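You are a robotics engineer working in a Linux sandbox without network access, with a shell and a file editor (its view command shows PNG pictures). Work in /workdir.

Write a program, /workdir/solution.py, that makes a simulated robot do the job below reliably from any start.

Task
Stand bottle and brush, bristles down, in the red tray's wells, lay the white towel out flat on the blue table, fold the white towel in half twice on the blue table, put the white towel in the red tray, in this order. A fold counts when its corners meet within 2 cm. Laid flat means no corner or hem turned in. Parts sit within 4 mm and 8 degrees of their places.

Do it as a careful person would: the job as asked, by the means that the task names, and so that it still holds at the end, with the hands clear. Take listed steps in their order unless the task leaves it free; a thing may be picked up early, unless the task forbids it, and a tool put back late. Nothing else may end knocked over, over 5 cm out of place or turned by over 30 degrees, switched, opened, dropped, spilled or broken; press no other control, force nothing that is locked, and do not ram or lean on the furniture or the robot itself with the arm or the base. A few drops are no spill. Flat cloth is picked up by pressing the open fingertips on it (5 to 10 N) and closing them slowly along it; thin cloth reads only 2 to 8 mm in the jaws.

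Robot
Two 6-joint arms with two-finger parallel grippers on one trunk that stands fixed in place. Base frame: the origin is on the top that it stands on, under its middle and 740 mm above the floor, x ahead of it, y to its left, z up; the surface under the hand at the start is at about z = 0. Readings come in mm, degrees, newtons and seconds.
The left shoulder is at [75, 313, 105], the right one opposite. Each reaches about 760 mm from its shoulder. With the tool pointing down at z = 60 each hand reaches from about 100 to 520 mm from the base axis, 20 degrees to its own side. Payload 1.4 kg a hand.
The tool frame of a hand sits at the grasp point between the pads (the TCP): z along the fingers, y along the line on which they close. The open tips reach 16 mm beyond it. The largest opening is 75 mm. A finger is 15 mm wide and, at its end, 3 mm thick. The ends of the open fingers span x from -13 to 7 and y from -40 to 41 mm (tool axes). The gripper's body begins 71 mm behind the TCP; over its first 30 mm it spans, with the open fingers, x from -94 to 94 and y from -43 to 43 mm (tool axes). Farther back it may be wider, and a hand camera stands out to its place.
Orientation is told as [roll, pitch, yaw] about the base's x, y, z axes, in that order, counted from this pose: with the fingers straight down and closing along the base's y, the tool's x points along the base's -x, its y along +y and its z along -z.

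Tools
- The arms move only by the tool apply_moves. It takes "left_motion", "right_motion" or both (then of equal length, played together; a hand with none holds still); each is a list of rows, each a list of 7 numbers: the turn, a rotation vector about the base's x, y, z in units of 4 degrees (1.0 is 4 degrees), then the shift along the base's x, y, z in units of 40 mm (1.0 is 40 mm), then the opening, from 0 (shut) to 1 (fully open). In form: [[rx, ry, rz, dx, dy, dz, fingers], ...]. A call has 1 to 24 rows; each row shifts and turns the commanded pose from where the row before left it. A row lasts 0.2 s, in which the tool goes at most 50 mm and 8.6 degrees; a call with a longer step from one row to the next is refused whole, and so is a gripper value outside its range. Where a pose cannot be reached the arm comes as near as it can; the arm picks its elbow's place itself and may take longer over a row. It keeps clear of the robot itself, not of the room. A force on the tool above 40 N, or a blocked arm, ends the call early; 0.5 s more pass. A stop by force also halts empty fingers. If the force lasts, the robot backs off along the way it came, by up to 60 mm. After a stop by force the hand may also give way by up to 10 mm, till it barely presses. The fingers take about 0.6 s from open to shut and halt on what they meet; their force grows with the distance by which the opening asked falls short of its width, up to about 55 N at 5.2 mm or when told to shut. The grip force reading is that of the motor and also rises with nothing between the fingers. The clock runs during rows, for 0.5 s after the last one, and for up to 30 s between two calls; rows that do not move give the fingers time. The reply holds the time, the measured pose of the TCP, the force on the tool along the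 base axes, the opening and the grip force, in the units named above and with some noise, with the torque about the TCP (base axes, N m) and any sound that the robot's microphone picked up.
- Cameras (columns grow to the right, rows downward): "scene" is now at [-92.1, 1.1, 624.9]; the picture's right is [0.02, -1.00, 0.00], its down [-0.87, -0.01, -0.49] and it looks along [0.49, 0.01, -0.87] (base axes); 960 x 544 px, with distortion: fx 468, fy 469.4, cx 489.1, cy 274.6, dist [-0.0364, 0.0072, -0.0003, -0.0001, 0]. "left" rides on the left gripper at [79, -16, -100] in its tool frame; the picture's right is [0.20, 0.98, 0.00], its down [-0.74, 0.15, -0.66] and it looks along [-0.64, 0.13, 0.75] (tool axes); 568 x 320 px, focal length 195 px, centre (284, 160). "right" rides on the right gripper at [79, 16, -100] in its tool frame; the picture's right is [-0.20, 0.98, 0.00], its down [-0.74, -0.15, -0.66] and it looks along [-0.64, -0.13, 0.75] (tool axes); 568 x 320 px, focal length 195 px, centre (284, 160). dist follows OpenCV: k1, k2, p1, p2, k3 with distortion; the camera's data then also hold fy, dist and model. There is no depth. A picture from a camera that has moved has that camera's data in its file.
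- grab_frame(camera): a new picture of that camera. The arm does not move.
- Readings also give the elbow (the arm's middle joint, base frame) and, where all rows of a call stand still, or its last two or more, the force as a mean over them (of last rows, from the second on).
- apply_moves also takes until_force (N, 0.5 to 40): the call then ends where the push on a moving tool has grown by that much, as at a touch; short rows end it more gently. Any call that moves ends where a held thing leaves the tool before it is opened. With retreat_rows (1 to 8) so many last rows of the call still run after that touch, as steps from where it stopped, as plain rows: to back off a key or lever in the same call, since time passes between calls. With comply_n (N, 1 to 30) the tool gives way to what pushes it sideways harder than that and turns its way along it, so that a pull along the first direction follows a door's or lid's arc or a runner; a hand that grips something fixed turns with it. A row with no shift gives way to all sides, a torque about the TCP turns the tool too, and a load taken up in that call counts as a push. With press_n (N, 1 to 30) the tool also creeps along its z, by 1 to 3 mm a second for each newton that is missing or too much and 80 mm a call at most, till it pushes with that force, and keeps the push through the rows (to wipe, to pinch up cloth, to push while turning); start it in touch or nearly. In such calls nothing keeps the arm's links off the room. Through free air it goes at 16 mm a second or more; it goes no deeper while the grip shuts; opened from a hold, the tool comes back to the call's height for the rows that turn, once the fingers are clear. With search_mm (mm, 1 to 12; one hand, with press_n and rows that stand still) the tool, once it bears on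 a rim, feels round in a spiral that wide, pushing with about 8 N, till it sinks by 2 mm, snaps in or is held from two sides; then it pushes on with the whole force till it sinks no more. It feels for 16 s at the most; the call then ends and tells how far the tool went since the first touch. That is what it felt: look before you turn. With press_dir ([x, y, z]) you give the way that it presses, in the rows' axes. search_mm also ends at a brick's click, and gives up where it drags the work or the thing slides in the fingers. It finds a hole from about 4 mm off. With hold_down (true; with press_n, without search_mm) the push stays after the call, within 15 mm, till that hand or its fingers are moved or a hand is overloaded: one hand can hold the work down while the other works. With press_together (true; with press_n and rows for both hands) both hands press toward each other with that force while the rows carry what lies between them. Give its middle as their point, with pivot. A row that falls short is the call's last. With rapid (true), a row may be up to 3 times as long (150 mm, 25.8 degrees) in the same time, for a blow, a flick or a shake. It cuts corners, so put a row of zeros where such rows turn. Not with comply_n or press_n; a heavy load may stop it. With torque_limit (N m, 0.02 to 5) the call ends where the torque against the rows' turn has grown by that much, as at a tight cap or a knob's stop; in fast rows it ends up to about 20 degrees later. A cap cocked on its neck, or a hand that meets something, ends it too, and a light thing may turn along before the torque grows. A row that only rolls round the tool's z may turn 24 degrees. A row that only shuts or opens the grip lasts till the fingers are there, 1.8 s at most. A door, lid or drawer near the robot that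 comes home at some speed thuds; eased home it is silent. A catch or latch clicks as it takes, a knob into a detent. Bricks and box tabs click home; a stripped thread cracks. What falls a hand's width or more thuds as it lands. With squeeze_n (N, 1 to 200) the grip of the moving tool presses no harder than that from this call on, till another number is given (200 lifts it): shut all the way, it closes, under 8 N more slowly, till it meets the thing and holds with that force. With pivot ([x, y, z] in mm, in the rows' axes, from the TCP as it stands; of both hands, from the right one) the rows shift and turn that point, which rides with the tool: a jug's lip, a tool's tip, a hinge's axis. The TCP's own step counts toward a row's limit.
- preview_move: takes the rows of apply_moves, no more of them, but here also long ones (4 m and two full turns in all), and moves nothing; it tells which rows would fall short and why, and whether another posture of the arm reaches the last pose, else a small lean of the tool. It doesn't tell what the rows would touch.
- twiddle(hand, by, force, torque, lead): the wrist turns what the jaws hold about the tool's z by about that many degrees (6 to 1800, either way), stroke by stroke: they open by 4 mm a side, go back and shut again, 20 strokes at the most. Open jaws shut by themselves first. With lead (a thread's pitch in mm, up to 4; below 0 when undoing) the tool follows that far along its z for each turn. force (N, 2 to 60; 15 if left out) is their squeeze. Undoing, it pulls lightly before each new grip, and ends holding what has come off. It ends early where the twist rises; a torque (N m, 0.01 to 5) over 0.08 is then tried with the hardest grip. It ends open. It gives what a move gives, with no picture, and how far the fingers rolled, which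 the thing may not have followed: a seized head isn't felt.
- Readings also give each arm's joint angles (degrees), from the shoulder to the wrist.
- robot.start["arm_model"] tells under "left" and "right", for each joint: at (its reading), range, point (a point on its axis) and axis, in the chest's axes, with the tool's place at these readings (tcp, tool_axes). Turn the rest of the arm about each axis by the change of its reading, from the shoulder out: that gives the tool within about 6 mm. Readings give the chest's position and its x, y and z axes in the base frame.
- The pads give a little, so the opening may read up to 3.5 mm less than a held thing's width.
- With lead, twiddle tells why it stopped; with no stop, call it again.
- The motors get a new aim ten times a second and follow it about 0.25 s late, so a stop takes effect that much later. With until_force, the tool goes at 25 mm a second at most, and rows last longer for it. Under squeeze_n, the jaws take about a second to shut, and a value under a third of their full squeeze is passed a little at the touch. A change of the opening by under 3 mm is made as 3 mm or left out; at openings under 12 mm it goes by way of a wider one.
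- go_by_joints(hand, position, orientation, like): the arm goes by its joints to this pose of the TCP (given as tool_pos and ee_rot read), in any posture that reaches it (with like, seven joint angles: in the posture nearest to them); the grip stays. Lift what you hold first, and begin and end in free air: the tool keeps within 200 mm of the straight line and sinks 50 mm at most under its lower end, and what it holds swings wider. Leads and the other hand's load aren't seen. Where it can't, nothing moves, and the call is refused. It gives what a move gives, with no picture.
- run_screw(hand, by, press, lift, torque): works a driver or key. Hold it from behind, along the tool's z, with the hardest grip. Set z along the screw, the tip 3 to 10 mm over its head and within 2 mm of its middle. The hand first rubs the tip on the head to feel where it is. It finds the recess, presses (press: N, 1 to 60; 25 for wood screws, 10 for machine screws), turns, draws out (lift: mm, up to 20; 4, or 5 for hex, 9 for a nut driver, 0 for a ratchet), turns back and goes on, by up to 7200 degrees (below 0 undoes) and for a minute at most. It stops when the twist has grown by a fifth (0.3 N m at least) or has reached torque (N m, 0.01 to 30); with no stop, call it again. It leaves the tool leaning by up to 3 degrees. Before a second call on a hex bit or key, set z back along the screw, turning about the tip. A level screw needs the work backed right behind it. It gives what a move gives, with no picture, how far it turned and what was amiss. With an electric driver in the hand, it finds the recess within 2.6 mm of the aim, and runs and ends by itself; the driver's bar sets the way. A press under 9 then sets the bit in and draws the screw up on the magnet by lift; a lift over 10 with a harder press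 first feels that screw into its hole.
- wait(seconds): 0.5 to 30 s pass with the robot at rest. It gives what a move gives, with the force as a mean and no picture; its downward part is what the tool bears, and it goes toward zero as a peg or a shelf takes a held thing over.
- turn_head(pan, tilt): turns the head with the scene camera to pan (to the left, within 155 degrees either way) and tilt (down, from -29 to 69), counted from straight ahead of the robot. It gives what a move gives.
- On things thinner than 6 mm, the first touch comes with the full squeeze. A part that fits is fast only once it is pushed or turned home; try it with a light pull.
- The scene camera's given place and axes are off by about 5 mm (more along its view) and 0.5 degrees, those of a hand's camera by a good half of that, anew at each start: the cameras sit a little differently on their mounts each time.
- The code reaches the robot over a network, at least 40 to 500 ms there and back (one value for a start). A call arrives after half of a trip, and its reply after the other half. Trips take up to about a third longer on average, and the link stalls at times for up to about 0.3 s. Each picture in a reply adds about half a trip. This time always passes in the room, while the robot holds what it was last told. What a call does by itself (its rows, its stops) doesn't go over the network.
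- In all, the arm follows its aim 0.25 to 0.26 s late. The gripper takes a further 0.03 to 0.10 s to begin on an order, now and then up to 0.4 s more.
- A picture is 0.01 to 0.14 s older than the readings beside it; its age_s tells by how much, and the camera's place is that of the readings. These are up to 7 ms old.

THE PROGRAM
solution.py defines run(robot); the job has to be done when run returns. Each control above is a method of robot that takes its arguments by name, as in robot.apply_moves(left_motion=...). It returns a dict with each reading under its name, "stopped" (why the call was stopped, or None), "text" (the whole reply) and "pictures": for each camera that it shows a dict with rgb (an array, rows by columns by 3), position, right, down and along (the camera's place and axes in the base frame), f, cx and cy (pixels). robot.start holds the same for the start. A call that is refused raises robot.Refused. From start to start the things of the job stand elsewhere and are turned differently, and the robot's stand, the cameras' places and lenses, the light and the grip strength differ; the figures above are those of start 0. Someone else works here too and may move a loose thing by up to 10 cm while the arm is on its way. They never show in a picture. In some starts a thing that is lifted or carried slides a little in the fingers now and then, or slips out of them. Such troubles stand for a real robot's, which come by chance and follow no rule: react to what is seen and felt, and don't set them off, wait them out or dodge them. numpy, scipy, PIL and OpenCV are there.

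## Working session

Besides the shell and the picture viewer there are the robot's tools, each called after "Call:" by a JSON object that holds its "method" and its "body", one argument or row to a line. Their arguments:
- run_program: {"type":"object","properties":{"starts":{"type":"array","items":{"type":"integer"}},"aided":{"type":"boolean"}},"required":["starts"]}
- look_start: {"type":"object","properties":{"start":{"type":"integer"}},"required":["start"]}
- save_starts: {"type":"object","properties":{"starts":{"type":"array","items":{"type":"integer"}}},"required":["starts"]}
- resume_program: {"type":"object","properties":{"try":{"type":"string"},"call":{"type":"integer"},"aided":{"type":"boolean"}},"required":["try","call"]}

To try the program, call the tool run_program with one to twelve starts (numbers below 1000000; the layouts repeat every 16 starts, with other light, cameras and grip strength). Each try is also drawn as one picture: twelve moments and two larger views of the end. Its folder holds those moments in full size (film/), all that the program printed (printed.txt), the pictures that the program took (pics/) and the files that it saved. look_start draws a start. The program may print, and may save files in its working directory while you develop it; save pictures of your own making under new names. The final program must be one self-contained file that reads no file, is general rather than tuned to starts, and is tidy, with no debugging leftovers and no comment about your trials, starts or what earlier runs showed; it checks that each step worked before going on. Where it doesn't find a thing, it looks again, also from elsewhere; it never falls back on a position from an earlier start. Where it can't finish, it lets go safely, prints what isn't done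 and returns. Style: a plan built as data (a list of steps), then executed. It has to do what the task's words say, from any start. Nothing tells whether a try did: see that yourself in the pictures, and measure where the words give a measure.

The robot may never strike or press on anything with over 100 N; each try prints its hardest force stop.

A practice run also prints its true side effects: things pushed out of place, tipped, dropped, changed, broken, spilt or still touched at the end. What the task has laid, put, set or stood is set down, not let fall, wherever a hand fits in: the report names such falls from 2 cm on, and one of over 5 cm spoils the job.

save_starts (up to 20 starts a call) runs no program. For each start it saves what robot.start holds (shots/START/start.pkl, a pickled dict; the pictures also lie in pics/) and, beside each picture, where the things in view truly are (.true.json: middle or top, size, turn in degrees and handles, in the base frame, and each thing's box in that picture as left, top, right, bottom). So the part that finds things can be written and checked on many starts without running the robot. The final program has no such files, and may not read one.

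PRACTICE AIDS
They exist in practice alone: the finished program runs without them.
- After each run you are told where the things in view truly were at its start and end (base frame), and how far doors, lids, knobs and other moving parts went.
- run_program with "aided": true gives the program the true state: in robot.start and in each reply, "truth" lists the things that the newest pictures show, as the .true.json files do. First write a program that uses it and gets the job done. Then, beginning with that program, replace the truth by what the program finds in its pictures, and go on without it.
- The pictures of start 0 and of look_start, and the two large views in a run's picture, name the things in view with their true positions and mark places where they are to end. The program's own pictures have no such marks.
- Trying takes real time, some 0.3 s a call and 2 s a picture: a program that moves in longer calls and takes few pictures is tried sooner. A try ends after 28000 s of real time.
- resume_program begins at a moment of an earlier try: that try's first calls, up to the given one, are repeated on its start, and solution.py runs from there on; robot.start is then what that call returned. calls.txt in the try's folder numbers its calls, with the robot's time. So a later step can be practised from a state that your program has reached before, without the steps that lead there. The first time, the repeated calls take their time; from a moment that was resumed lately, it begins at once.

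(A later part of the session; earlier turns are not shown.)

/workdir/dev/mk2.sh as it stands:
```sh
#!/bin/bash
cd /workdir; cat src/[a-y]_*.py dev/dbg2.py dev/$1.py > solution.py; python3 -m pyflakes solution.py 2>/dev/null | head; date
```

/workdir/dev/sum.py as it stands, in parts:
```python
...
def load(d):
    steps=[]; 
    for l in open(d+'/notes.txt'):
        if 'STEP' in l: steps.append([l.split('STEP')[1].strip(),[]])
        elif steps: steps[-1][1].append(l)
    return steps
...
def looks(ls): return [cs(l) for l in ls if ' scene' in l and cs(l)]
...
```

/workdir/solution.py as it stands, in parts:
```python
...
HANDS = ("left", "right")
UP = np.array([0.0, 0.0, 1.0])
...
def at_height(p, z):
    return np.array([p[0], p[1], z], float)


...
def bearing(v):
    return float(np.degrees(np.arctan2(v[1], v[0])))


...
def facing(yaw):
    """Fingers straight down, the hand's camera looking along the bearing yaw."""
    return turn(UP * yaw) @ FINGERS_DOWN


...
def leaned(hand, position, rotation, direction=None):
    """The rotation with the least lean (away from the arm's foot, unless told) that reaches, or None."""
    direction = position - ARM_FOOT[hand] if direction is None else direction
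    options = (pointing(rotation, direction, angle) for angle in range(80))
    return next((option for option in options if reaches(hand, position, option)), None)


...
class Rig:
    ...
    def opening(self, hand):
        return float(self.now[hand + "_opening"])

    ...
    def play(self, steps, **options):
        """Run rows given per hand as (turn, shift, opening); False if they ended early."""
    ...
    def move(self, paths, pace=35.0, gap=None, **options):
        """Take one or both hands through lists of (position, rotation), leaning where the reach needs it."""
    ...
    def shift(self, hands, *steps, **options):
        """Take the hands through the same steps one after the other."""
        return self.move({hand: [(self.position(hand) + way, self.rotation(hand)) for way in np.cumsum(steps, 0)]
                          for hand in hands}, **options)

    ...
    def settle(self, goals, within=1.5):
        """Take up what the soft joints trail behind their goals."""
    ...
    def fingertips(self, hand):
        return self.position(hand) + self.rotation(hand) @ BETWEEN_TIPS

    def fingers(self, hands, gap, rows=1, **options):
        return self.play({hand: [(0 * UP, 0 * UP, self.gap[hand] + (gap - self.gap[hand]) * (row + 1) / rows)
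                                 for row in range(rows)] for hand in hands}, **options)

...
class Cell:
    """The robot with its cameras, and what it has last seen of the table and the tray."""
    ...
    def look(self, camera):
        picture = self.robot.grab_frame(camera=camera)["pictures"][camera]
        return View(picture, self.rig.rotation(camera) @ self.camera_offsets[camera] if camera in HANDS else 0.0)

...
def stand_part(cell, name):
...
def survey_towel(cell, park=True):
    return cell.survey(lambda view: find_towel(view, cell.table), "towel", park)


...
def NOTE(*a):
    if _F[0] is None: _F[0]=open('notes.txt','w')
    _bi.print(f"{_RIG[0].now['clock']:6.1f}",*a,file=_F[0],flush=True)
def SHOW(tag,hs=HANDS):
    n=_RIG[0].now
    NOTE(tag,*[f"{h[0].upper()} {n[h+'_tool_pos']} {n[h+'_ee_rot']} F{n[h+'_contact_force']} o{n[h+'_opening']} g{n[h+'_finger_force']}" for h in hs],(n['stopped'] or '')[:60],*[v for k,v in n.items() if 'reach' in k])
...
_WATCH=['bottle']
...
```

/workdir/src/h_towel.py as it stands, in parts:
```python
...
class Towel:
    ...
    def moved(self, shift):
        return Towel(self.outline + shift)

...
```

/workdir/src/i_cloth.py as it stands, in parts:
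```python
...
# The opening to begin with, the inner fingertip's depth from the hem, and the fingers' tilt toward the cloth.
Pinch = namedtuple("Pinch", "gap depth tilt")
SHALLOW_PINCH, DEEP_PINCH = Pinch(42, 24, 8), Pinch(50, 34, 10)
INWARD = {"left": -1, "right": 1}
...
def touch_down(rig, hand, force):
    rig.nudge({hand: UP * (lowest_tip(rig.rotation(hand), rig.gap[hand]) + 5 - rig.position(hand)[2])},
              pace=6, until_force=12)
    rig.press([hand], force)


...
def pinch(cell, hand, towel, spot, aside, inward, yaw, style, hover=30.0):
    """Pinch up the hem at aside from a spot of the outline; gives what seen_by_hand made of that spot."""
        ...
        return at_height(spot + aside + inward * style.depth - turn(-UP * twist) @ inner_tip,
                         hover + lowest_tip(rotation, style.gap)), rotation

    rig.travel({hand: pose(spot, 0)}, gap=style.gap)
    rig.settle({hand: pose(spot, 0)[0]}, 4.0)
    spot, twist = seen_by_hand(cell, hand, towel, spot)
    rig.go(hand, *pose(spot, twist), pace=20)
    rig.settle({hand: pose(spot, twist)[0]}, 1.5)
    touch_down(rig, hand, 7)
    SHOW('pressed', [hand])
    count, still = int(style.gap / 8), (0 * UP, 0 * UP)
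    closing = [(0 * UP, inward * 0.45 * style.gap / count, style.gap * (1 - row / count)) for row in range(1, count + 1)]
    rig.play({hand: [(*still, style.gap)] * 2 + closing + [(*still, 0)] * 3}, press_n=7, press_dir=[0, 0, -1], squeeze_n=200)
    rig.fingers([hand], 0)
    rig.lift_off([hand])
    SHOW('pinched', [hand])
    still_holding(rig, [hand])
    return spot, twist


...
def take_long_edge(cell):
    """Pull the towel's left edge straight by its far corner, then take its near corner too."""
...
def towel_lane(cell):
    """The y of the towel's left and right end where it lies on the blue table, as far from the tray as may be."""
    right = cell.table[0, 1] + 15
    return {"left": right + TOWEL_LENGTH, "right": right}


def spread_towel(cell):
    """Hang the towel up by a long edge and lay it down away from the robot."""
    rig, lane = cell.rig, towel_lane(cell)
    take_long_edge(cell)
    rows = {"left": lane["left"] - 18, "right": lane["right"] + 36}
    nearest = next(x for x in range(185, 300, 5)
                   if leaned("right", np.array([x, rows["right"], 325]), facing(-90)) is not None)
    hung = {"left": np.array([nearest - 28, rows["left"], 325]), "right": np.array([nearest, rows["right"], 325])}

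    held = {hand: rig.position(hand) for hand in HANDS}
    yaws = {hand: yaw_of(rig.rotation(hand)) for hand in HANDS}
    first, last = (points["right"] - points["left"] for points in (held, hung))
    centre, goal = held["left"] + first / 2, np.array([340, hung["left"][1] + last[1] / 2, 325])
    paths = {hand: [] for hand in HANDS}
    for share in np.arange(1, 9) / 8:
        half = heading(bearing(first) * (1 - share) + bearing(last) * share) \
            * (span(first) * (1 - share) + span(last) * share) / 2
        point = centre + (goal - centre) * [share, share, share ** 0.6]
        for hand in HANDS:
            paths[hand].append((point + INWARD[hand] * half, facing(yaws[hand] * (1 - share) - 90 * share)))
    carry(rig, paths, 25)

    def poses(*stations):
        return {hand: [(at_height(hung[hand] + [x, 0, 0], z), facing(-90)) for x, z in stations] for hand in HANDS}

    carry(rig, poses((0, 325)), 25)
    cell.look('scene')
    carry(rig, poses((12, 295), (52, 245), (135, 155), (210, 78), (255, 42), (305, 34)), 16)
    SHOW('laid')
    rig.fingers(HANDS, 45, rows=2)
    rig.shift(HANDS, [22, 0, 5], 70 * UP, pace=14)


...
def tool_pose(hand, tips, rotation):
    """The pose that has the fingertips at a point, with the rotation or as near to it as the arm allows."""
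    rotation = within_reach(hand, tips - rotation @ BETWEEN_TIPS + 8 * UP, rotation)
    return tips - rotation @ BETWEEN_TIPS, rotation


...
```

View /tmp/a.png

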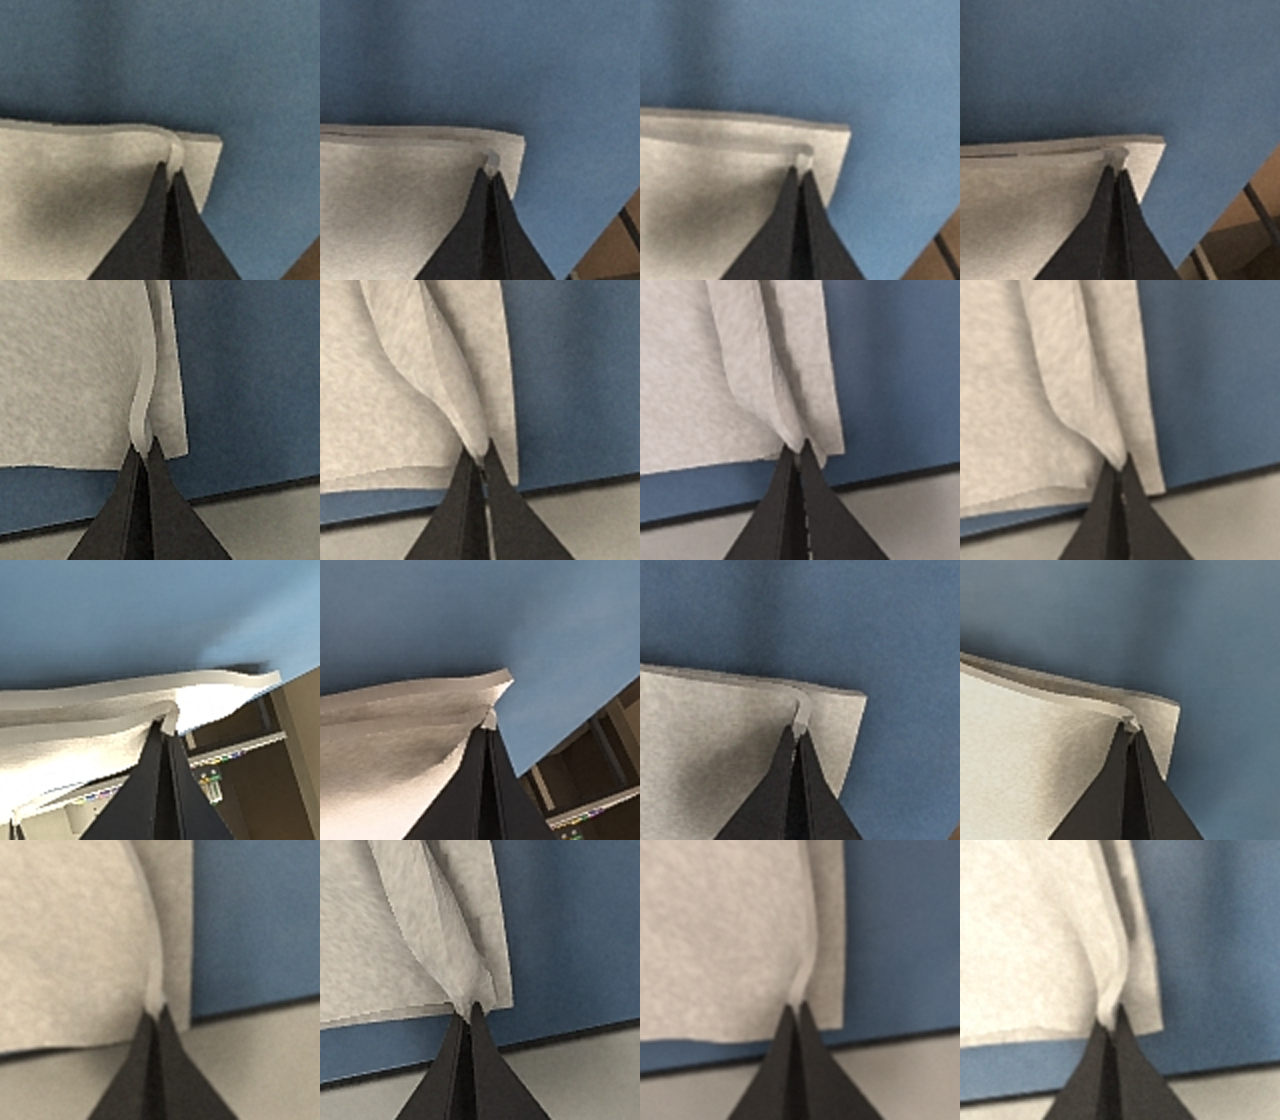

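```bash
cd /workdir && python3 - <<'E'
p='src/i_cloth.py'; s=open(p).read()
s=s.replace('''Pinch = namedtuple("Pinch", "gap depth tilt")
SHALLOW_PINCH, DEEP_PINCH = Pinch(42, 24, 8), Pinch(50, 34, 10)''','''Pinch = namedtuple("Pinch", "gap depth tilt force follow")
SHALLOW_PINCH, DEEP_PINCH = Pinch(42, 24, 8, 7, 0.45), Pinch(50, 34, 10, 7, 0.45)''')
s=s.replace("touch_down(rig, hand, 7)\n    SHOW('pressed'","touch_down(rig, hand, style.force)\n    SHOW('pressed'")
s=s.replace("inward * 0.45 * style.gap","inward * style.follow * style.gap").replace("* 3}, press_n=7,","* 3}, press_n=style.force,")
a=s.index('def spread_towel'); b=s.index('    held = {hand: rig.position')
s=s[:a]+'''def spread_towel(cell):
    take_long_edge(cell)
    lay_towel(cell, {"left": 18, "right": 36}, 60 if cell.rig.opening("left") > 3.9 else 15)
    cell.rig.fingers(HANDS, 45, rows=2)
    cell.rig.shift(HANDS, [22, 0, 5], 70 * UP, pace=14)


def lay_towel(cell, margins, lag):
    """Hang the towel up by the held edge and lay it down away from the robot."""
    rig, lane = cell.rig, towel_lane(cell)
    rows = {hand: lane[hand] + INWARD[hand] * margins[hand] for hand in HANDS}
    nearest = next(x for x in range(185, 300, 5)
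                   if leaned("right", np.array([x, rows["right"], 325]), facing(-90)) is not None)
    hung = {"left": np.array([nearest - lag, rows["left"], 325]), "right": np.array([nearest, rows["right"], 325])}

'''+s[b:]
s=s.replace('''    SHOW('laid')
    rig.fingers(HANDS, 45, rows=2)
    rig.shift(HANDS, [22, 0, 5], 70 * UP, pace=14)
''','''    SHOW('laid')
''')
open(p,'w').write(s)
E
cat > dev/p3.py <<'E'
import json
V=[('A',14,Pinch(42,24,8,7,.45)),('B',14,Pinch(30,16,10,6,.45)),('C',14,Pinch(26,12,13,6,.45)),('D',26,Pinch(30,16,10,6,.45)),
   ('E',7,Pinch(30,16,10,6,.45)),('F',14,Pinch(30,16,20,6,.45)),('G',14,Pinch(30,16,10,3,.45))]
def corners(cell):
    cell.look('scene'); t=[x for x in cell.truth if 'towel' in x['name']][-1]
    return t['own_corners'],t['top_z'],t['lies_open']
def run(robot):
    cell=Cell(robot); rig=cell.rig; out=[]
    for n in ('bottle','brush'):
        for k in range(3):
            try: stand_part(cell,n); break
            except Trouble as e: print('TROUBLE',n,e)
    _WATCH[0]='towel'; NOTE('STEP spread_towel')
    spread_towel(cell)
    k0=int(abs(robot.start['left_tool_pos'][0]*10))%7
    for k in range(14):
        name,aside,style=V[(k+k0)%7]; NOTE('STEP cycle',k,name); rec=dict(name=name,k=k)
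        try:
            towel=survey_towel(cell); rec['start']=corners(cell)
            if rec['start'][2]<0.9: print('not flat',k); break
            ahead=towel.ahead; o={}
            for h in HANDS:
                try: pinch(cell,h,towel,towel.near[h],aside*INWARD[h]*towel.left,ahead,bearing(ahead)-90,style)
                except Trouble as e: NOTE('trouble',h,e)
                o[h]=rig.opening(h) if rig.gap[h]==0 else -1
            rec['open']=o; rec['held']=corners(cell)
            if min(o.values())<0.7:
                rig.fingers(HANDS,30); rig.shift(HANDS,70*UP); out.append(rec); continue
            lay_towel(cell,{h:aside-2 for h in HANDS},10)
            goal={h:tool_pose(h,at_height(rig.fingertips(h)+[6,0,0],13),facing(-90)) for h in HANDS}
            rig.move({h:[goal[h]] for h in HANDS},pace=10); rig.settle({h:goal[h][0] for h in HANDS},2.0)
            rec['over']=corners(cell); rec['open2']={h:rig.opening(h) for h in HANDS}; cell.look('right'); rec['pic']=len(_LOG)-1
            rec['tips']={h:rig.fingertips(h).tolist() for h in HANDS}
            rig.play({hand: [(0 * UP, [4,0,0], gap) for gap in (14, 28)] for hand in HANDS})
            rig.shift(HANDS, [14,0,6], 70 * UP, pace=12)
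            rec['after']=corners(cell); out.append(rec)
        except Trouble as e:
            print('TROUBLE',k,name,e); SHOW('trouble'); rec['err']=str(e); out.append(rec); cell.look('scene'); break
        finally: json.dump(out,open('study.json','w'))
    json.dump(out,open('study.json','w'))
E
bash dev/mk2.sh p3; grep -c "def lay_towel" solution.py
```

```text
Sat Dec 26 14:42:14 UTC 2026
1
```

Call:
{"method": "run_program", "body": {
  "starts": [0,4,6,9,11,14],
  "aided": true
}}

```text
start 0: the program ran to its end; ended at 1085 s after 638 calls; force stops 0; side effects: blot towel is still touched; picture: runs/028_start0/film.png
truly, at the start (base frame, mm): green spotter bottle middle [471.0, 396.0, 62.0], turned 180.0 degrees; tamping brush middle [511.0, 201.0, 53.0], turned -144.0 degrees; white towel middle [343.0, -215.0, 9.0], its own corners [[350.0, -307.0, 9.0], [555.0, -96.0, 18.0], [234.0, -71.0, 3.0], [179.0, -355.0, 3.0]], 67% lying open; blue table top [265.0, 10.0, 0.0], turned -90.0 degrees; red tray top [265.0, 168.0, 4.0], turned 90.0 degrees; red tray middle [265.0, 200.0, 18.0], turned 90.0 degrees; red carpet disc middle [291.0, -570.0, 24.0], turned 90.0 degrees; blue carpet disc middle [237.0, -570.0, 24.0], turned 90.0 degrees; clear press plate middle [255.0, 830.0, 20.0], turned 90.0 degrees; disc stand middle [210.0, -570.0, 9.0], turned 90.0 degrees; clear press plate middle [165.0, 830.0, 20.0], turned 90.0 degrees; green carpet disc middle [183.0, -570.0, 24.0], turned 90.0 degrees; plate board middle [165.0, 830.0, 9.0], turned 90.0 degrees; collecting vial middle [300.0, -665.0, 28.0], turned 90.0 degrees; yellow carpet disc middle [129.0, -570.0, 24.0], turned 90.0 degrees; collecting vial middle [248.0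, -665.0, 28.0], turned 90.0 degrees
truly, at the end (base frame, mm): green spotter bottle middle [221.0, 331.0, 66.0], turned -148.0 degrees; tamping brush middle [311.0, 331.0, 57.0], turned -90.0 degrees; white towel middle [317.0, -150.0, 43.0], its own corners [[395.0, -371.0, 7.0], [322.0, -314.0, 9.0], [286.0, -28.0, 220.0], [424.0, 46.0, 7.0]], 54% lying open; blue table top [265.0, 10.0, 0.0], turned -90.0 degrees; red tray top [265.0, 168.0, 4.0], turned 90.0 degrees; red carpet disc middle [291.0, -570.0, 24.0], turned 90.0 degrees; blue carpet disc middle [237.0, -570.0, 24.0], turned 90.0 degrees; green carpet disc middle [183.0, -570.0, 24.0], turned 90.0 degrees; disc stand middle [210.0, -570.0, 9.0], turned 90.0 degrees; yellow carpet disc middle [129.0, -570.0, 24.0], turned 90.0 degrees; collecting vial middle [300.0, -665.0, 28.0], turned 90.0 degrees; collecting vial middle [248.0, -665.0, 28.0], turned 90.0 degrees; red tray middle [265.0, 200.0, 18.0], turned 90.0 degrees; collecting vial middle [196.0, -665.0, 28.0], turned 90.0 degrees; collecting vial middle [144.0, -665.0, 28.0], turned 90.0 degrees
TROUBLE 12 F a hand was stopped while it carried the towel

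start 4: the program crashed; ended at 141 s after 106 calls; force stops 0; side effects: blot towel is still touched; picture: runs/028_start4/film.png
truly, at the start (base frame, mm): green spotter bottle middle [413.0, 335.0, 62.0], turned -110.0 degrees; tamping brush middle [459.0, 2.0, 53.0], turned 8.0 degrees; white towel middle [270.0, -149.0, 9.0], its own corners [[302.0, -236.0, 9.0], [442.0, 22.0, 19.0], [127.0, -39.0, 3.0], [149.0, -328.0, 3.0]], 67% lying open; blue table top [265.0, 10.0, 0.0], turned -90.0 degrees; red tray top [265.0, 168.0, 4.0], turned 90.0 degrees; red tray middle [265.0, 200.0, 18.0], turned 90.0 degrees; red carpet disc middle [291.0, -570.0, 24.0], turned 90.0 degrees; blue carpet disc middle [237.0, -570.0, 24.0], turned 90.0 degrees; disc stand middle [210.0, -570.0, 9.0], turned 90.0 degrees; green carpet disc middle [183.0, -570.0, 24.0], turned 90.0 degrees; clear press plate middle [255.0, 830.0, 20.0], turned 90.0 degrees; clear press plate middle [165.0, 830.0, 20.0], turned 90.0 degrees; plate board middle [165.0, 830.0, 9.0], turned 90.0 degrees; collecting vial middle [300.0, -665.0, 28.0], turned 90.0 degrees; yellow carpet disc middle [129.0, -570.0, 24.0], turned 90.0 degrees; collecting vial middle [248.0, -665.0, 28.0], turned 90.0 degrees
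truly, at the end (base frame, mm): green spotter bottle middle [220.0, 331.0, 66.0], turned -72.0 degrees; white towel middle [385.0, -166.0, 9.0], its own corners [[402.0, -246.0, 9.0], [555.0, -236.0, 49.0], [261.0, 32.0, 3.0], [151.0, -234.0, 3.0]], 72% lying open; blue table top [265.0, 10.0, 0.0], turned -90.0 degrees; red tray top [265.0, 167.0, 4.0], turned 90.0 degrees; red tray middle [265.0, 199.0, 18.0], turned 90.0 degrees; red carpet disc middle [291.0, -570.0, 24.0], turned 90.0 degrees
Traceback (most recent call last):
  File "solution.py", line 1174, in run
    spread_towel(cell)
    ~~~~~~~~~~~~^^^^^^
  File "solution.py", line 951, in spread_towel
    take_long_edge(cell)
    ~~~~~~~~~~~~~~^^^^^^
  File "solution.py", line 941, in take_long_edge
    pinch(cell, "left", towel, corner, 14 * along, short_edge, bearing(along), DEEP_PINCH)
    ~~~~~^^^^^^^^^^^^^^^^^^^^^^^^^^^^^^^^^^^^^^^^^^^^^^^^^^^^^^^^^^^^^^^^^^^^^^^^^^^^^^^^^
  File "solution.py", line 915, in pinch
    still_holding(rig, [hand])
    ~~~~~~~~~~~~~^^^^^^^^^^^^^
  File "solution.py", line 884, in still_holding
    raise Trouble("the towel is not in the fingers")
<run_path>.Trouble: the towel is not in the fingers

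start 6: the program crashed; ended at 116 s after 66 calls; force stops 0; side effects: none; picture: runs/028_start6/film.png
truly, at the start (base frame, mm): green spotter bottle middle [431.0, 157.0, 62.0], turned 112.0 degrees; tamping brush middle [498.0, 232.0, 53.0], turned -131.0 degrees; white towel middle [336.0, -199.0, 9.0], its own corners [[324.0, -291.0, 9.0], [569.0, -129.0, 18.0], [260.0, -36.0, 3.0], [146.0, -302.0, 3.0]], 67% lying open; blue table top [265.0, 10.0, 0.0], turned -90.0 degrees; red tray top [265.0, 168.0, 4.0], turned 90.0 degrees; red tray middle [265.0, 200.0, 18.0], turned 90.0 degrees; red carpet disc middle [291.0, -570.0, 24.0], turned 90.0 degrees; blue carpet disc middle [237.0, -570.0, 24.0], turned 90.0 degrees; disc stand middle [210.0, -570.0, 9.0], turned 90.0 degrees; green carpet disc middle [183.0, -570.0, 24.0], turned 90.0 degrees; collecting vial middle [300.0, -665.0, 28.0], turned 90.0 degrees; yellow carpet disc middle [129.0, -570.0, 24.0], turned 90.0 degrees; collecting vial middle [248.0, -665.0, 28.0], turned 90.0 degrees; collecting vial middle [196.0, -665.0, 28.0], turned 90.0 degrees
truly, at the end (base frame, mm): green spotter bottle middle [221.0, 331.0, 66.0], turned 89.0 degrees; tamping brush middle [310.0, 331.0, 57.0], turned -88.0 degrees; white towel middle [336.0, -199.0, 9.0], its own corners [[324.0, -291.0, 9.0], [569.0, -129.0, 18.0], [260.0, -36.0, 3.0], [146.0, -302.0, 3.0]], 67% lying open; blue table top [265.0, 10.0, 0.0], turned -90.0 degrees; red tray top [265.0, 168.0, 4.0], turned 90.0 degrees; clear press plate middle [75.0, 830.0, 20.0], turned 90.0 degrees; clear press plate middle [165.0, 830.0, 20.0], turned 90.0 degrees; plate board middle [165.0, 830.0, 9.0], turned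 90.0 degrees; clear press plate middle [255.0, 830.0, 20.0], turned 90.0 degrees; red tray middle [265.0, 200.0, 18.0], turned 90.0 degrees
Traceback (most recent call last):
  File "solution.py", line 1174, in run
    spread_towel(cell)
    ~~~~~~~~~~~~^^^^^^
  File "solution.py", line 951, in spread_towel
    take_long_edge(cell)
    ~~~~~~~~~~~~~~^^^^^^
  File "solution.py", line 929, in take_long_edge
    pinch(cell, "right", towel, corner, 40 * back, left_of(back), bearing(-back), DEEP_PINCH, hover=40)
    ~~~~~^^^^^^^^^^^^^^^^^^^^^^^^^^^^^^^^^^^^^^^^^^^^^^^^^^^^^^^^^^^^^^^^^^^^^^^^^^^^^^^^^^^^^^^^^^^^^^
  File "solution.py", line 904, in pinch
    spot, twist = seen_by_hand(cell, hand, towel, spot)
                  ~~~~~~~~~~~~^^^^^^^^^^^^^^^^^^^^^^^^^
  File "solution.py", line 858, in seen_by_hand
    raise Trouble("the towel is not where it was")
<run_path>.Trouble: the towel is not where it was

start 9: the program crashed; ended at 174 s after 143 calls; force stops 0; side effects: blot towel is still touched; picture: runs/028_start9/film.png
truly, at the start (base frame, mm): green spotter bottle middle [423.0, 122.0, 62.0], turned -107.0 degrees; tamping brush middle [537.0, 190.0, 53.0], turned 138.0 degrees; white towel middle [300.0, -242.0, 9.0], its own corners [[330.0, -330.0, 9.0], [477.0, -75.0, 18.0], [160.0, -129.0, 3.0], [175.0, -418.0, 3.0]], 66% lying open; blue table top [265.0, 10.0, 0.0], turned -90.0 degrees; red tray top [265.0, 168.0, 4.0], turned 90.0 degrees; red tray middle [265.0, 200.0, 18.0], turned 90.0 degrees; red carpet disc middle [291.0, -570.0, 24.0], turned 90.0 degrees; blue carpet disc middle [237.0, -570.0, 24.0], turned 90.0 degrees; disc stand middle [210.0, -570.0, 9.0], turned 90.0 degrees; green carpet disc middle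 [183.0, -570.0, 24.0], turned 90.0 degrees; collecting vial middle [300.0, -665.0, 28.0], turned 90.0 degrees; yellow carpet disc middle [129.0, -570.0, 24.0], turned 90.0 degrees; collecting vial middle [248.0, -665.0, 28.0], turned 90.0 degrees; collecting vial middle [196.0, -665.0, 28.0], turned 90.0 degrees
truly, at the end (base frame, mm): white towel middle [405.0, -232.0, 8.0], its own corners [[440.0, -305.0, 9.0], [564.0, -315.0, 49.0], [241.0, -59.0, 28.0], [197.0, -339.0, 3.0]], 66% lying open; blue table top [265.0, 10.0, 0.0], turned -90.0 degrees; red tray top [265.0, 167.0, 4.0], turned 90.0 degrees; red tray middle [265.0, 200.0, 18.0], turned 90.0 degrees; red carpet disc middle [291.0, -570.0, 24.0], turned 90.0 degrees; blue carpet disc middle [237.0, -570.0, 24.0], turned 90.0 degrees; disc stand middle [210.0, -570.0, 9.0], turned 90.0 degrees; collecting vial middle [300.0, -665.0, 28.0], turned 90.0 degrees; green carpet disc middle [183.0, -570.0, 24.0], turned 90.0 degrees
Traceback (most recent call last):
  File "solution.py", line 1174, in run
    spread_towel(cell)
    ~~~~~~~~~~~~^^^^^^
  File "solution.py", line 951, in spread_towel
    take_long_edge(cell)
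    ~~~~~~~~~~~~~~^^^^^^
  File "solution.py", line 941, in take_long_edge
    pinch(cell, "left", towel, corner, 14 * along, short_edge, bearing(along), DEEP_PINCH)
    ~~~~~^^^^^^^^^^^^^^^^^^^^^^^^^^^^^^^^^^^^^^^^^^^^^^^^^^^^^^^^^^^^^^^^^^^^^^^^^^^^^^^^^
  File "solution.py", line 915, in pinch
    still_holding(rig, [hand])
    ~~~~~~~~~~~~~^^^^^^^^^^^^^
  File "solution.py", line 884, in still_holding
    raise Trouble("the towel is not in the fingers")
<run_path>.Trouble: the towel is not in the fingers

start 11: the program ran to its end; ended at 400 s after 226 calls; force stops 0; side effects: none; picture: runs/028_start11/film.png
truly, at the start (base frame, mm): green spotter bottle middle [423.0, 241.0, 62.0], turned -60.0 degrees; tamping brush middle [512.0, 304.0, 53.0], turned 76.0 degrees; white towel middle [294.0, -281.0, 9.0], its own corners [[349.0, -356.0, 9.0], [411.0, -68.0, 18.0], [125.0, -217.0, 3.0], [230.0, -487.0, 3.0]], 67% lying open; blue table top [265.0, -40.0, 0.0], turned -90.0 degrees; red tray top [265.0, 118.0, 4.0], turned 90.0 degrees; red tray middle [265.0, 150.0, 18.0], turned 90.0 degrees; red carpet disc middle [291.0, -620.0, 24.0], turned 90.0 degrees; blue carpet disc middle [237.0, -620.0, 24.0], turned 90.0 degrees; disc stand middle [210.0, -620.0, 9.0], turned 90.0 degrees; green carpet disc middle [183.0, -620.0, 24.0], turned 90.0 degrees; yellow carpet disc middle [129.0, -620.0, 24.0], turned 90.0 degrees; collecting vial middle [300.0, -715.0, 28.0], turned 90.0 degrees
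truly, at the end (base frame, mm): green spotter bottle middle [220.0, 282.0, 66.0], turned -19.0 degrees; tamping brush middle [310.0, 281.0, 57.0], turned 90.0 degrees; white towel middle [402.0, -258.0, 5.0], its own corners [[248.0, -468.0, 4.0], [470.0, -474.0, 16.0], [470.0, -60.0, 15.0], [273.0, -48.0, 3.0]], 86% lying open; blue table top [265.0, -40.0, 0.0], turned -90.0 degrees; red tray top [265.0, 118.0, 4.0], turned 90.0 degrees; white extractor lid middle [65.0, -795.0, 21.0], turned 90.0 degrees; leaflet middle [-109.0, -920.0, 133.0], turned 90.0 degrees; plate board middle [165.0, 780.0, 9.0], turned 90.0 degrees; collecting vial middle [196.0, -715.0, 28.0], turned 90.0 degrees; green carpet disc middle [183.0, -620.0, 24.0], turned 90.0 degrees; clear press plate middle [255.0, 780.0, 20.0], turned 90.0 degrees; collecting vial middle [248.0, -715.0, 28.0], turned 90.0 degrees; residue extractor middle [222.0, -910.0, 46.0], turned 90.0 degrees; disc stand middle [210.0, -620.0, 9.0], turned 90.0 degrees; blue carpet disc middle [237.0, -620.0, 24.0], turned 90.0 degrees; collecting vial middle [300.0, -715.0, 28.0], turned 90.0 degrees
TROUBLE bottle the bottle was stopped on its way
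not flat 2

start 14: the program ran to its end; ended at 376 s after 276 calls; force stops 0; side effects: none; picture: runs/028_start14/film.png
truly, at the start (base frame, mm): green spotter bottle middle [414.0, 442.0, 62.0], turned -119.0 degrees; tamping brush middle [508.0, 315.0, 53.0], turned 20.0 degrees; white towel middle [238.0, -129.0, 9.0], its own corners [[279.0, -212.0, 9.0], [391.0, 60.0, 18.0], [83.0, -36.0, 3.0], [138.0, -321.0, 3.0]], 67% lying open; blue table top [265.0, 60.0, 0.0], turned -90.0 degrees; red tray top [265.0, 218.0, 4.0], turned 90.0 degrees; red carpet disc middle [291.0, -520.0, 24.0], turned 90.0 degrees; red tray middle [265.0, 250.0, 18.0], turned 90.0 degrees; blue carpet disc middle [237.0, -520.0, 24.0], turned 90.0 degrees; disc stand middle [210.0, -520.0, 9.0], turned 90.0 degrees; green carpet disc middle [183.0, -520.0, 24.0], turned 90.0 degrees; collecting vial middle [300.0, -615.0, 28.0], turned 90.0 degrees; yellow carpet disc middle [129.0, -520.0, 24.0], turned 90.0 degrees; collecting vial middle [248.0, -615.0, 28.0], turned 90.0 degrees; clear press plate middle [165.0, 880.0, 20.0], turned 90.0 degrees; clear press plate middle [255.0, 880.0, 20.0], turned 90.0 degrees; plate board middle [165.0, 880.0, 9.0], turned 90.0 degrees
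truly, at the end (base frame, mm): green spotter bottle middle [220.0, 382.0, 66.0], turned -80.0 degrees; tamping brush middle [310.0, 381.0, 57.0], turned 92.0 degrees; white towel middle [397.0, -199.0, 5.0], its own corners [[263.0, -419.0, 3.0], [453.0, -402.0, 9.0], [465.0, 8.0, 10.0], [251.0, 3.0, 3.0]], 85% lying open; blue table top [265.0, 60.0, 0.0], turned -90.0 degrees; red tray top [265.0, 218.0, 4.0], turned 90.0 degrees; leaflet middle [-109.0, -820.0, 133.0], turned 90.0 degrees; white extractor lid middle [65.0, -695.0, 21.0], turned 90.0 degrees; residue extractor middle [222.0, -810.0, 46.0], turned 90.0 degrees; collecting vial middle [196.0, -615.0, 28.0], turned 90.0 degrees; clear press plate middle [75.0, 880.0, 20.0], turned 90.0 degrees; plate board middle [165.0, 880.0, 9.0], turned 90.0 degrees; collecting vial middle [248.0, -615.0, 28.0], turned 90.0 degrees; green carpet disc middle [183.0, -520.0, 24.0], turned 90.0 degrees; collecting vial middle [300.0, -615.0, 28.0], turned 90.0 degrees; disc stand middle [210.0, -520.0, 9.0], turned 90.0 degrees; blue carpet disc middle [237.0, -520.0, 24.0], turned 90.0 degrees
not flat 3
```

```bash
cd /workdir && cat > dev/st.py <<'E'
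import json,glob,sys,numpy as np
def I(v): return ','.join(str(int(round(x))) for x in np.ravel(v))
rows=[]
for f in sorted(glob.glob(f'/workdir/runs/{sys.argv[1]}_start*/study.json')):
    for r in json.load(open(f)):
        s=np.array(r['start'][0]); near=np.argsort(s[:,0])[:2]; near=near[np.argsort(-s[near,1])]
        o=f"{r['name']} s{f.split('start')[1].split('/')[0]} k{r['k']} c{near[1]}"
        for h,i in zip(('left','right'),near):
            o+=f" | {h[0]} o{r.get('open',{}).get(h)}"
            if 'held' in r:
                j={0:1,1:0,2:3,3:2}[i]; d=np.array(r['held'][0])-s; o+=f" near{I(d[i])} far{I(d[j,0])}"
            if 'after' in r:
                ov=np.array(r['over'][0])[i]; o+=f" o{r['open2'][h]} lip{I(ov-r['tips'][h])} adv{I(np.array(r['after'][0])[i]-ov)}"
        rows.append(o+(f" open{r['after'][2]}" if 'after' in r else ''))
print('\n'.join(sorted(rows)))
E
python3 dev/st.py 028; grep CUT runs/028_start11/notes.txt | head -2 | cut -c1-300;  grep CUT runs/028_start0/notes.txt | tail -1 | cut -c1-400
cat > /tmp/v.py <<'E'
import cv2,numpy as np,re
ims=[]
for r,s,k in (('028',4,(-2,-1)),('028',9,(-2,-1)),('028',6,(-2,-1)),('027',1,(-3,-2))):
    d=f'/workdir/runs/{r}_start{s}/'
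    t=re.findall(r'look (\d+) (\w+)',open(d+'notes.txt').read())
    a,b=[cv2.imread(f'{d}{t[i][0]}_{t[i][1]}.png') for i in k]
    ims.append(np.hstack([a[100:420,330:830],b]))
cv2.imwrite('/tmp/a.png',np.vstack(ims))
E
python3 /tmp/v.py; for s in 4 9 6; do tail -4 runs/028_start$s/notes.txt | grep -v look | cut -c1-150; done
```

```text
A s0 k0 c0 | l o3.1 near21,-9,15 far1 o2.4 lip-4,13,5 adv35,0,-11 | r o4.4 near-1,16,6 far-12 o4.1 lip1,-3,0 adv50,-4,-4 open1.0
A s0 k7 c0 | l o3.1 near19,-5,3 far-17 o2.7 lip-2,11,-7 adv21,9,10 | r o2.7 near18,12,7 far-30 o2.4 lip2,-11,-1 adv27,5,-1 open1.0
B s0 k1 c1 | l o4.1 near13,-1,7 far-21 o4.1 lip-2,17,-8 adv22,6,1 | r o3.1 near3,13,9 far-6 o3.1 lip2,-17,8 adv21,8,-15 open1.0
B s0 k8 c1 | l o3.7 near14,-1,6 far-16 o3.7 lip-1,15,-8 adv23,7,3 | r o3.1 near9,17,13 far-10 o3.1 lip2,-8,6 adv15,10,-14 open1.0
C s0 k2 c0 | l o2.4 near11,0,21 far-4 o2.4 lip-3,17,-4 adv14,6,-1 | r o2.4 near11,5,11 far-3 o2.0 lip1,-15,3 adv17,12,-5 open1.0
C s0 k9 c0 | l o2.4 near14,-6,13 far0 o2.4 lip-4,20,-1 adv16,13,-5 | r o2.0 near6,7,0 far-4 o2.0 lip11,-12,-9 adv9,18,0 open1.0
C s11 k0 c0 | l o2.5 near13,-2,19 far-3 o2.5 lip0,27,-10 adv8,12,0 | r o2.8 near12,7,9 far-7 o2.6 lip-2,-14,2 adv26,21,-6 open0.91
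C s14 k0 c0 | l o2.3 near13,1,7 far0 | r o0.0 near-1,6,1 far-4
D s0 k10 c1 | l o3.1 near14,0,3 far-31 o3.1 lip-3,26,-5 adv28,16,-3 | r o2.4 near9,14,12 far-10 o2.4 lip5,-23,3 adv18,17,-7 open1.0
D s0 k3 c1 | l o4.1 near10,-1,7 far-21 o4.1 lip12,21,-6 adv16,13,-4 | r o3.4 near10,16,15 far-8 o3.1 lip1,-17,6 adv15,7,-14 open1.0
D s11 k1 c1 | l o4.0 near-2,1,0 far-2 o4.0 lip-13,24,-15 adv-8,33,4 | r o2.6 near18,10,0 far-5 o1.9 lip-37,-9,1 adv14,13,3 open0.86
D s14 k1 c0 | l o2.3 near11,-9,22 far0 o2.3 lip8,27,3 adv14,6,-9 | r o3.1 near13,11,14 far-5 o3.1 lip8,-29,-9 adv2,4,2 open0.91
E s0 k11 c0 | l o3.1 near14,-4,11 far-4 o3.1 lip-3,11,-2 adv15,2,-2 | r o2.4 near9,10,13 far-10 o2.4 lip1,-7,4 adv14,10,-9 open1.0
E s0 k4 c0 | l o2.7 near14,-2,11 far0 o2.7 lip-3,11,-3 adv9,13,-2 | r o3.1 near9,16,11 far-11 o3.1 lip1,-8,1 adv19,25,-5 open1.0
E s14 k2 c1 | l o4.7 near-1,2,0 far-16 o4.7 lip-8,15,-5 adv-11,-18,2 | r o3.9 near4,8,-1 far-12 o3.9 lip-29,-1,-4 adv-4,-11,0 open0.85
F s0 k12 c1 | l o3.1 near20,1,8 far1 | r o2.7 near15,9,9 far0
F s0 k5 c1 | l o3.1 near18,0,8 far1 | r o0.0 near14,8,17 far-3
G s0 k6 c1 | l o3.1 near15,2,11 far-4 o3.1 lip-3,19,-2 adv15,4,-5 | r o2.4 near12,8,20 far-2 o2.4 lip2,-13,7 adv18,10,-14 open1.0
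  31.3 CUT L [392.4, 249.3, 116.9] [1.4, -19.6, -5.1] F[-0.5, 0.0, -0.4] o0.0 g0.0 stopped in row 5 (left hand): the held thing left the tool; 
1084.5 CUT L [284.8, -35.6, 243.3] [14.0, -20.9, -92.8] F[-0.1, -0.5, -1.1] o2.7 g15.9 R [298.1, -427.5, 249.2] [18.8, -11.3, -90.2] F[-0.2, -1.2, 0.6] o0.0 g0.2 stopped in row 13 (right hand): the held thing left the tool
 127.2 hand sees left [273.2  27.    0. ] [-11.4   0.9   0. ] 0 0.98
 133.6 CUT L [274.9, 16.5, 54.0] [-6.6, -9.9, -33.1] F[0.6, 0.2, 4.2] o50.1 g0.1 stopped in row 5 (left hand): the force on the tool changed 
 135.6 pressed L [275.0, 16.4, 53.6] [-6.6, -9.9, -33.1] F[1.1, -0.2, 8.1] o50.1 g0.2 
 140.9 pinched L [259.4, 0.2, 47.4] [-6.1, -8.2, -33.5] F[-0.8, 1.1, -1.6] o0.0 g35.8 
 162.7 hand sees left [251.1 -63.    0. ] [15.9 25.8  0. ] -8 0.85
 169.2 pressed L [278.0, -37.1, 18.3] [-9.9, -1.6, 30.3] F[0.0, -0.4, 4.6] o49.7 g0.2 
 174.2 pinched L [289.6, -52.5, 19.4] [-9.5, -1.1, 29.9] F[-1.8, 2.7, -0.3] o0.0 g37.9 
  99.6 STEP spread_towel
 114.7 hand sees right [ 573. -129.    0.] [33.1 -7.8  0. ] 8 0.89
```

View /tmp/a.png

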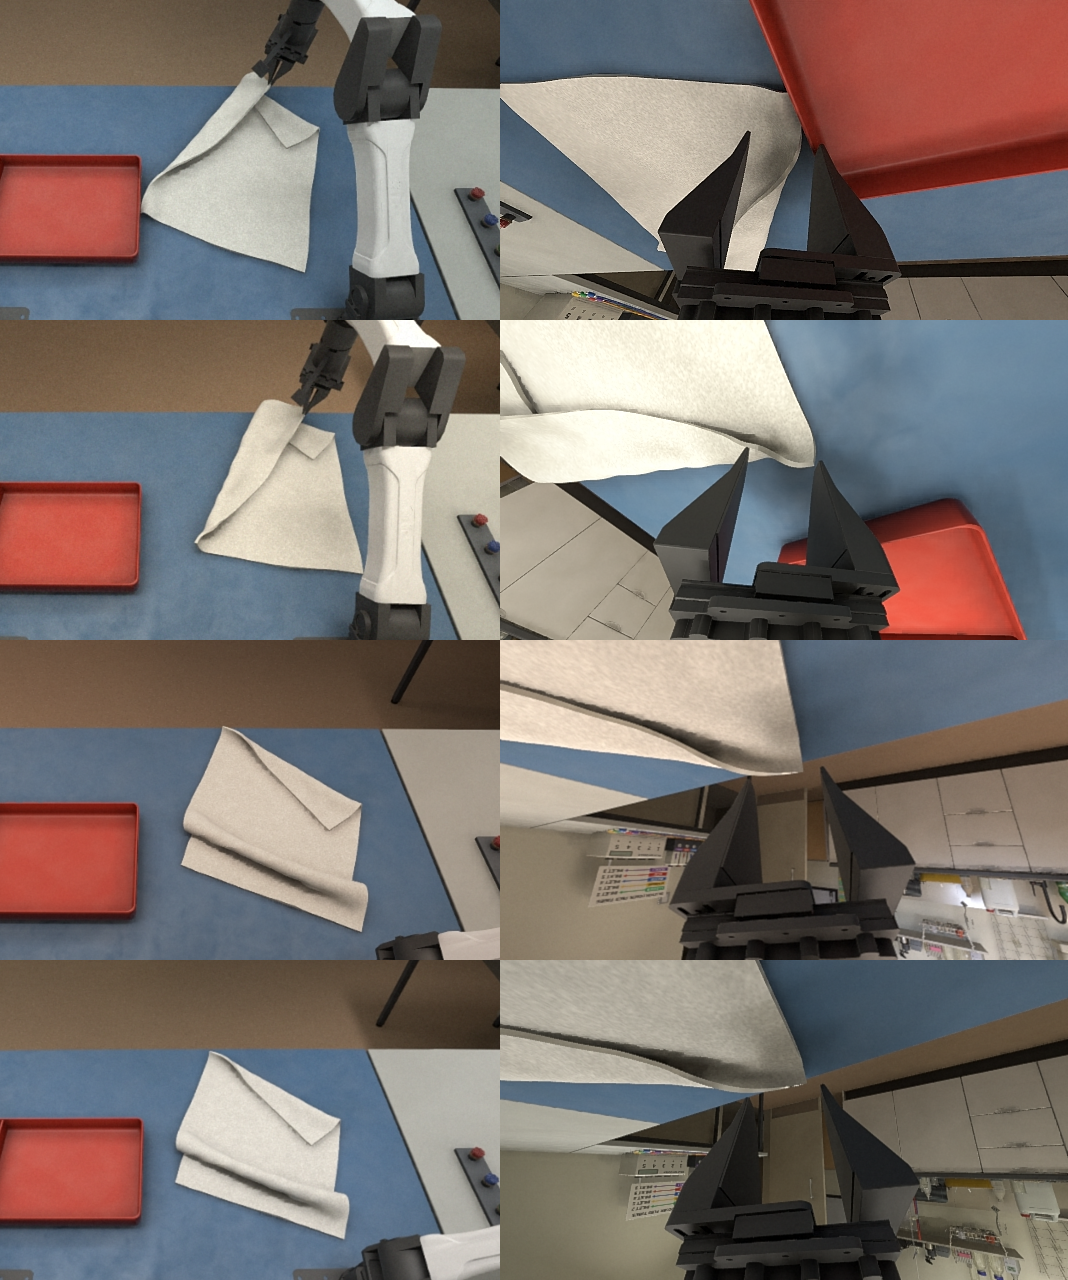

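```bash
cd /workdir && cat > dev/f2.py <<'E'
exec(open('/workdir/dev/sum.py').read().split('run=sys')[0])
def nums(l): return np.array([float(x) for x in re.findall(r'-?\d+\.?\d*',l)])
for d in sorted(glob.glob(f'/workdir/runs/{sys.argv[1]}_start*'),key=lambda d:int(d.split('start')[1])):
    st=load(d)
    for k,(n,ls) in enumerate(st):
        if n=='fold_across' and k+1<len(st):
            L=looks(ls); c0,ov=L[0][0],L[-1][0]; e=looks(st[k+1][1])[0][0]
            pr=[nums(l.split('pressed')[1]) for l in ls if 'pressed' in l][-1]; pi=[nums(l.split('pinched')[1]) for l in ls if 'pinched' in l][-1]
            t=nums([l for l in ls if ' tips ' in l][0].split('tips')[1]); held=nums([l for l in ls if ' held ' in l][0].split('held')[1])
            hs=[nums(l.split('hand sees')[1]) for l in ls if 'hand sees' in l]
            print(d.split('start')[1].rjust(2),f"o{pi[9]} held{I(held[:2])} tw{I([h[6] for h in hs])} tips-c1 {I(t[:3]-ov[1])} over c2({I(ov[2]-ov[1])}) c3({I(ov[3]-ov[1])}) adv c2({I((e-ov)[2,:2])}) c3({I((e-ov)[3,:2])}) c1 moved({I((ov-c0)[1,:2])})({I((e-ov)[1,:2])}) tgt-c1 {I(t[3:5]-c0[1,:2])} src-c2 {I(hs[1][:2]+hs[1][3:5]-c0[2,:2])}")
E
python3 dev/f2.py 027; cat > /tmp/v.py <<'E'
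import cv2,numpy as np,re
ims=[]
for s in (0,2,5,7,11,15):
    d=f'/workdir/runs/027_start{s}/'
    n=open(d+'notes.txt').read().split('STEP fold_across')[1].split(' tips ')[1]
    t=re.findall(r'look (\d+) (scene)',n)[:2]
    x0={0:590,2:590,5:620,7:650,11:620,15:530}[s]
    ims.append(np.hstack([cv2.resize(cv2.imread(f'{d}{a}_{b}.png')[240:400,x0:x0+210],None,fx=1.5,fy=1.5,interpolation=cv2.INTER_CUBIC) for a,b in t]))
cv2.imwrite('/tmp/a.png',np.vstack([np.hstack(ims[k:k+2]) for k in (0,2,4)]))
E
python3 /tmp/v.py
```

```text
 0 o4.1 held-25,-30 tw2,2 tips-c1 -58,14,29 over c2(-4,9,45) c3(-18,19,54) adv c2(11,-12) c3(13,-50) c1 moved(2,6)(0,1) tgt-c1 -30,5 src-c2 -34,1
 2 o4.3 held-27,-27 tw2,2 tips-c1 -38,6,30 over c2(-1,23,54) c3(-8,18,51) adv c2(23,-17) c3(17,-35) c1 moved(2,7)(0,0) tgt-c1 -9,-1 src-c2 -39,14
 3 o4.2 held-27,-30 tw0,-2 tips-c1 -50,0,30 over c2(-10,12,60) c3(-6,-12,58) adv c2(20,-26) c3(16,-17) c1 moved(6,10)(0,0) tgt-c1 -18,-6 src-c2 -28,6
 5 o4.3 held-26,-29 tw0,2 tips-c1 -46,9,31 over c2(0,21,34) c3(-11,13,58) adv c2(4,-7) c3(16,-47) c1 moved(1,9)(1,0) tgt-c1 -19,4 src-c2 -35,1
 7 o4.0 held-26,-30 tw2,2 tips-c1 -63,16,32 over c2(-24,16,48) c3(-42,0,52) adv c2(6,-27) c3(7,-21) c1 moved(3,9)(0,0) tgt-c1 -36,11 src-c2 -35,-4
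 8 o3.8 held-27,-26 tw-6,-6 tips-c1 -42,9,28 over c2(0,17,47) c3(13,-3,34) adv c2(14,-17) c3(6,-7) c1 moved(3,5)(0,0) tgt-c1 -12,0 src-c2 -35,7
11 o8.5 held-31,-31 tw-2,-4 tips-c1 -43,14,30 over c2(-25,30,34) c3(-9,-3,53) adv c2(12,-52) c3(12,-26) c1 moved(-3,3)(0,0) tgt-c1 -18,4 src-c2 -11,-10
14 o4.3 held-26,-28 tw2,2 tips-c1 -62,17,29 over c2(-26,16,49) c3(-26,7,40) adv c2(10,-26) c3(-1,-42) c1 moved(2,8)(0,0) tgt-c1 -36,10 src-c2 -30,-10
15 o8.7 held-25,-32 tw-2,-4 tips-c1 -41,8,32 over c2(-3,29,47) c3(-6,18,51) adv c2(3,-21) c3(2,-34) c1 moved(3,6)(0,0) tgt-c1 -14,0 src-c2 -24,18
```

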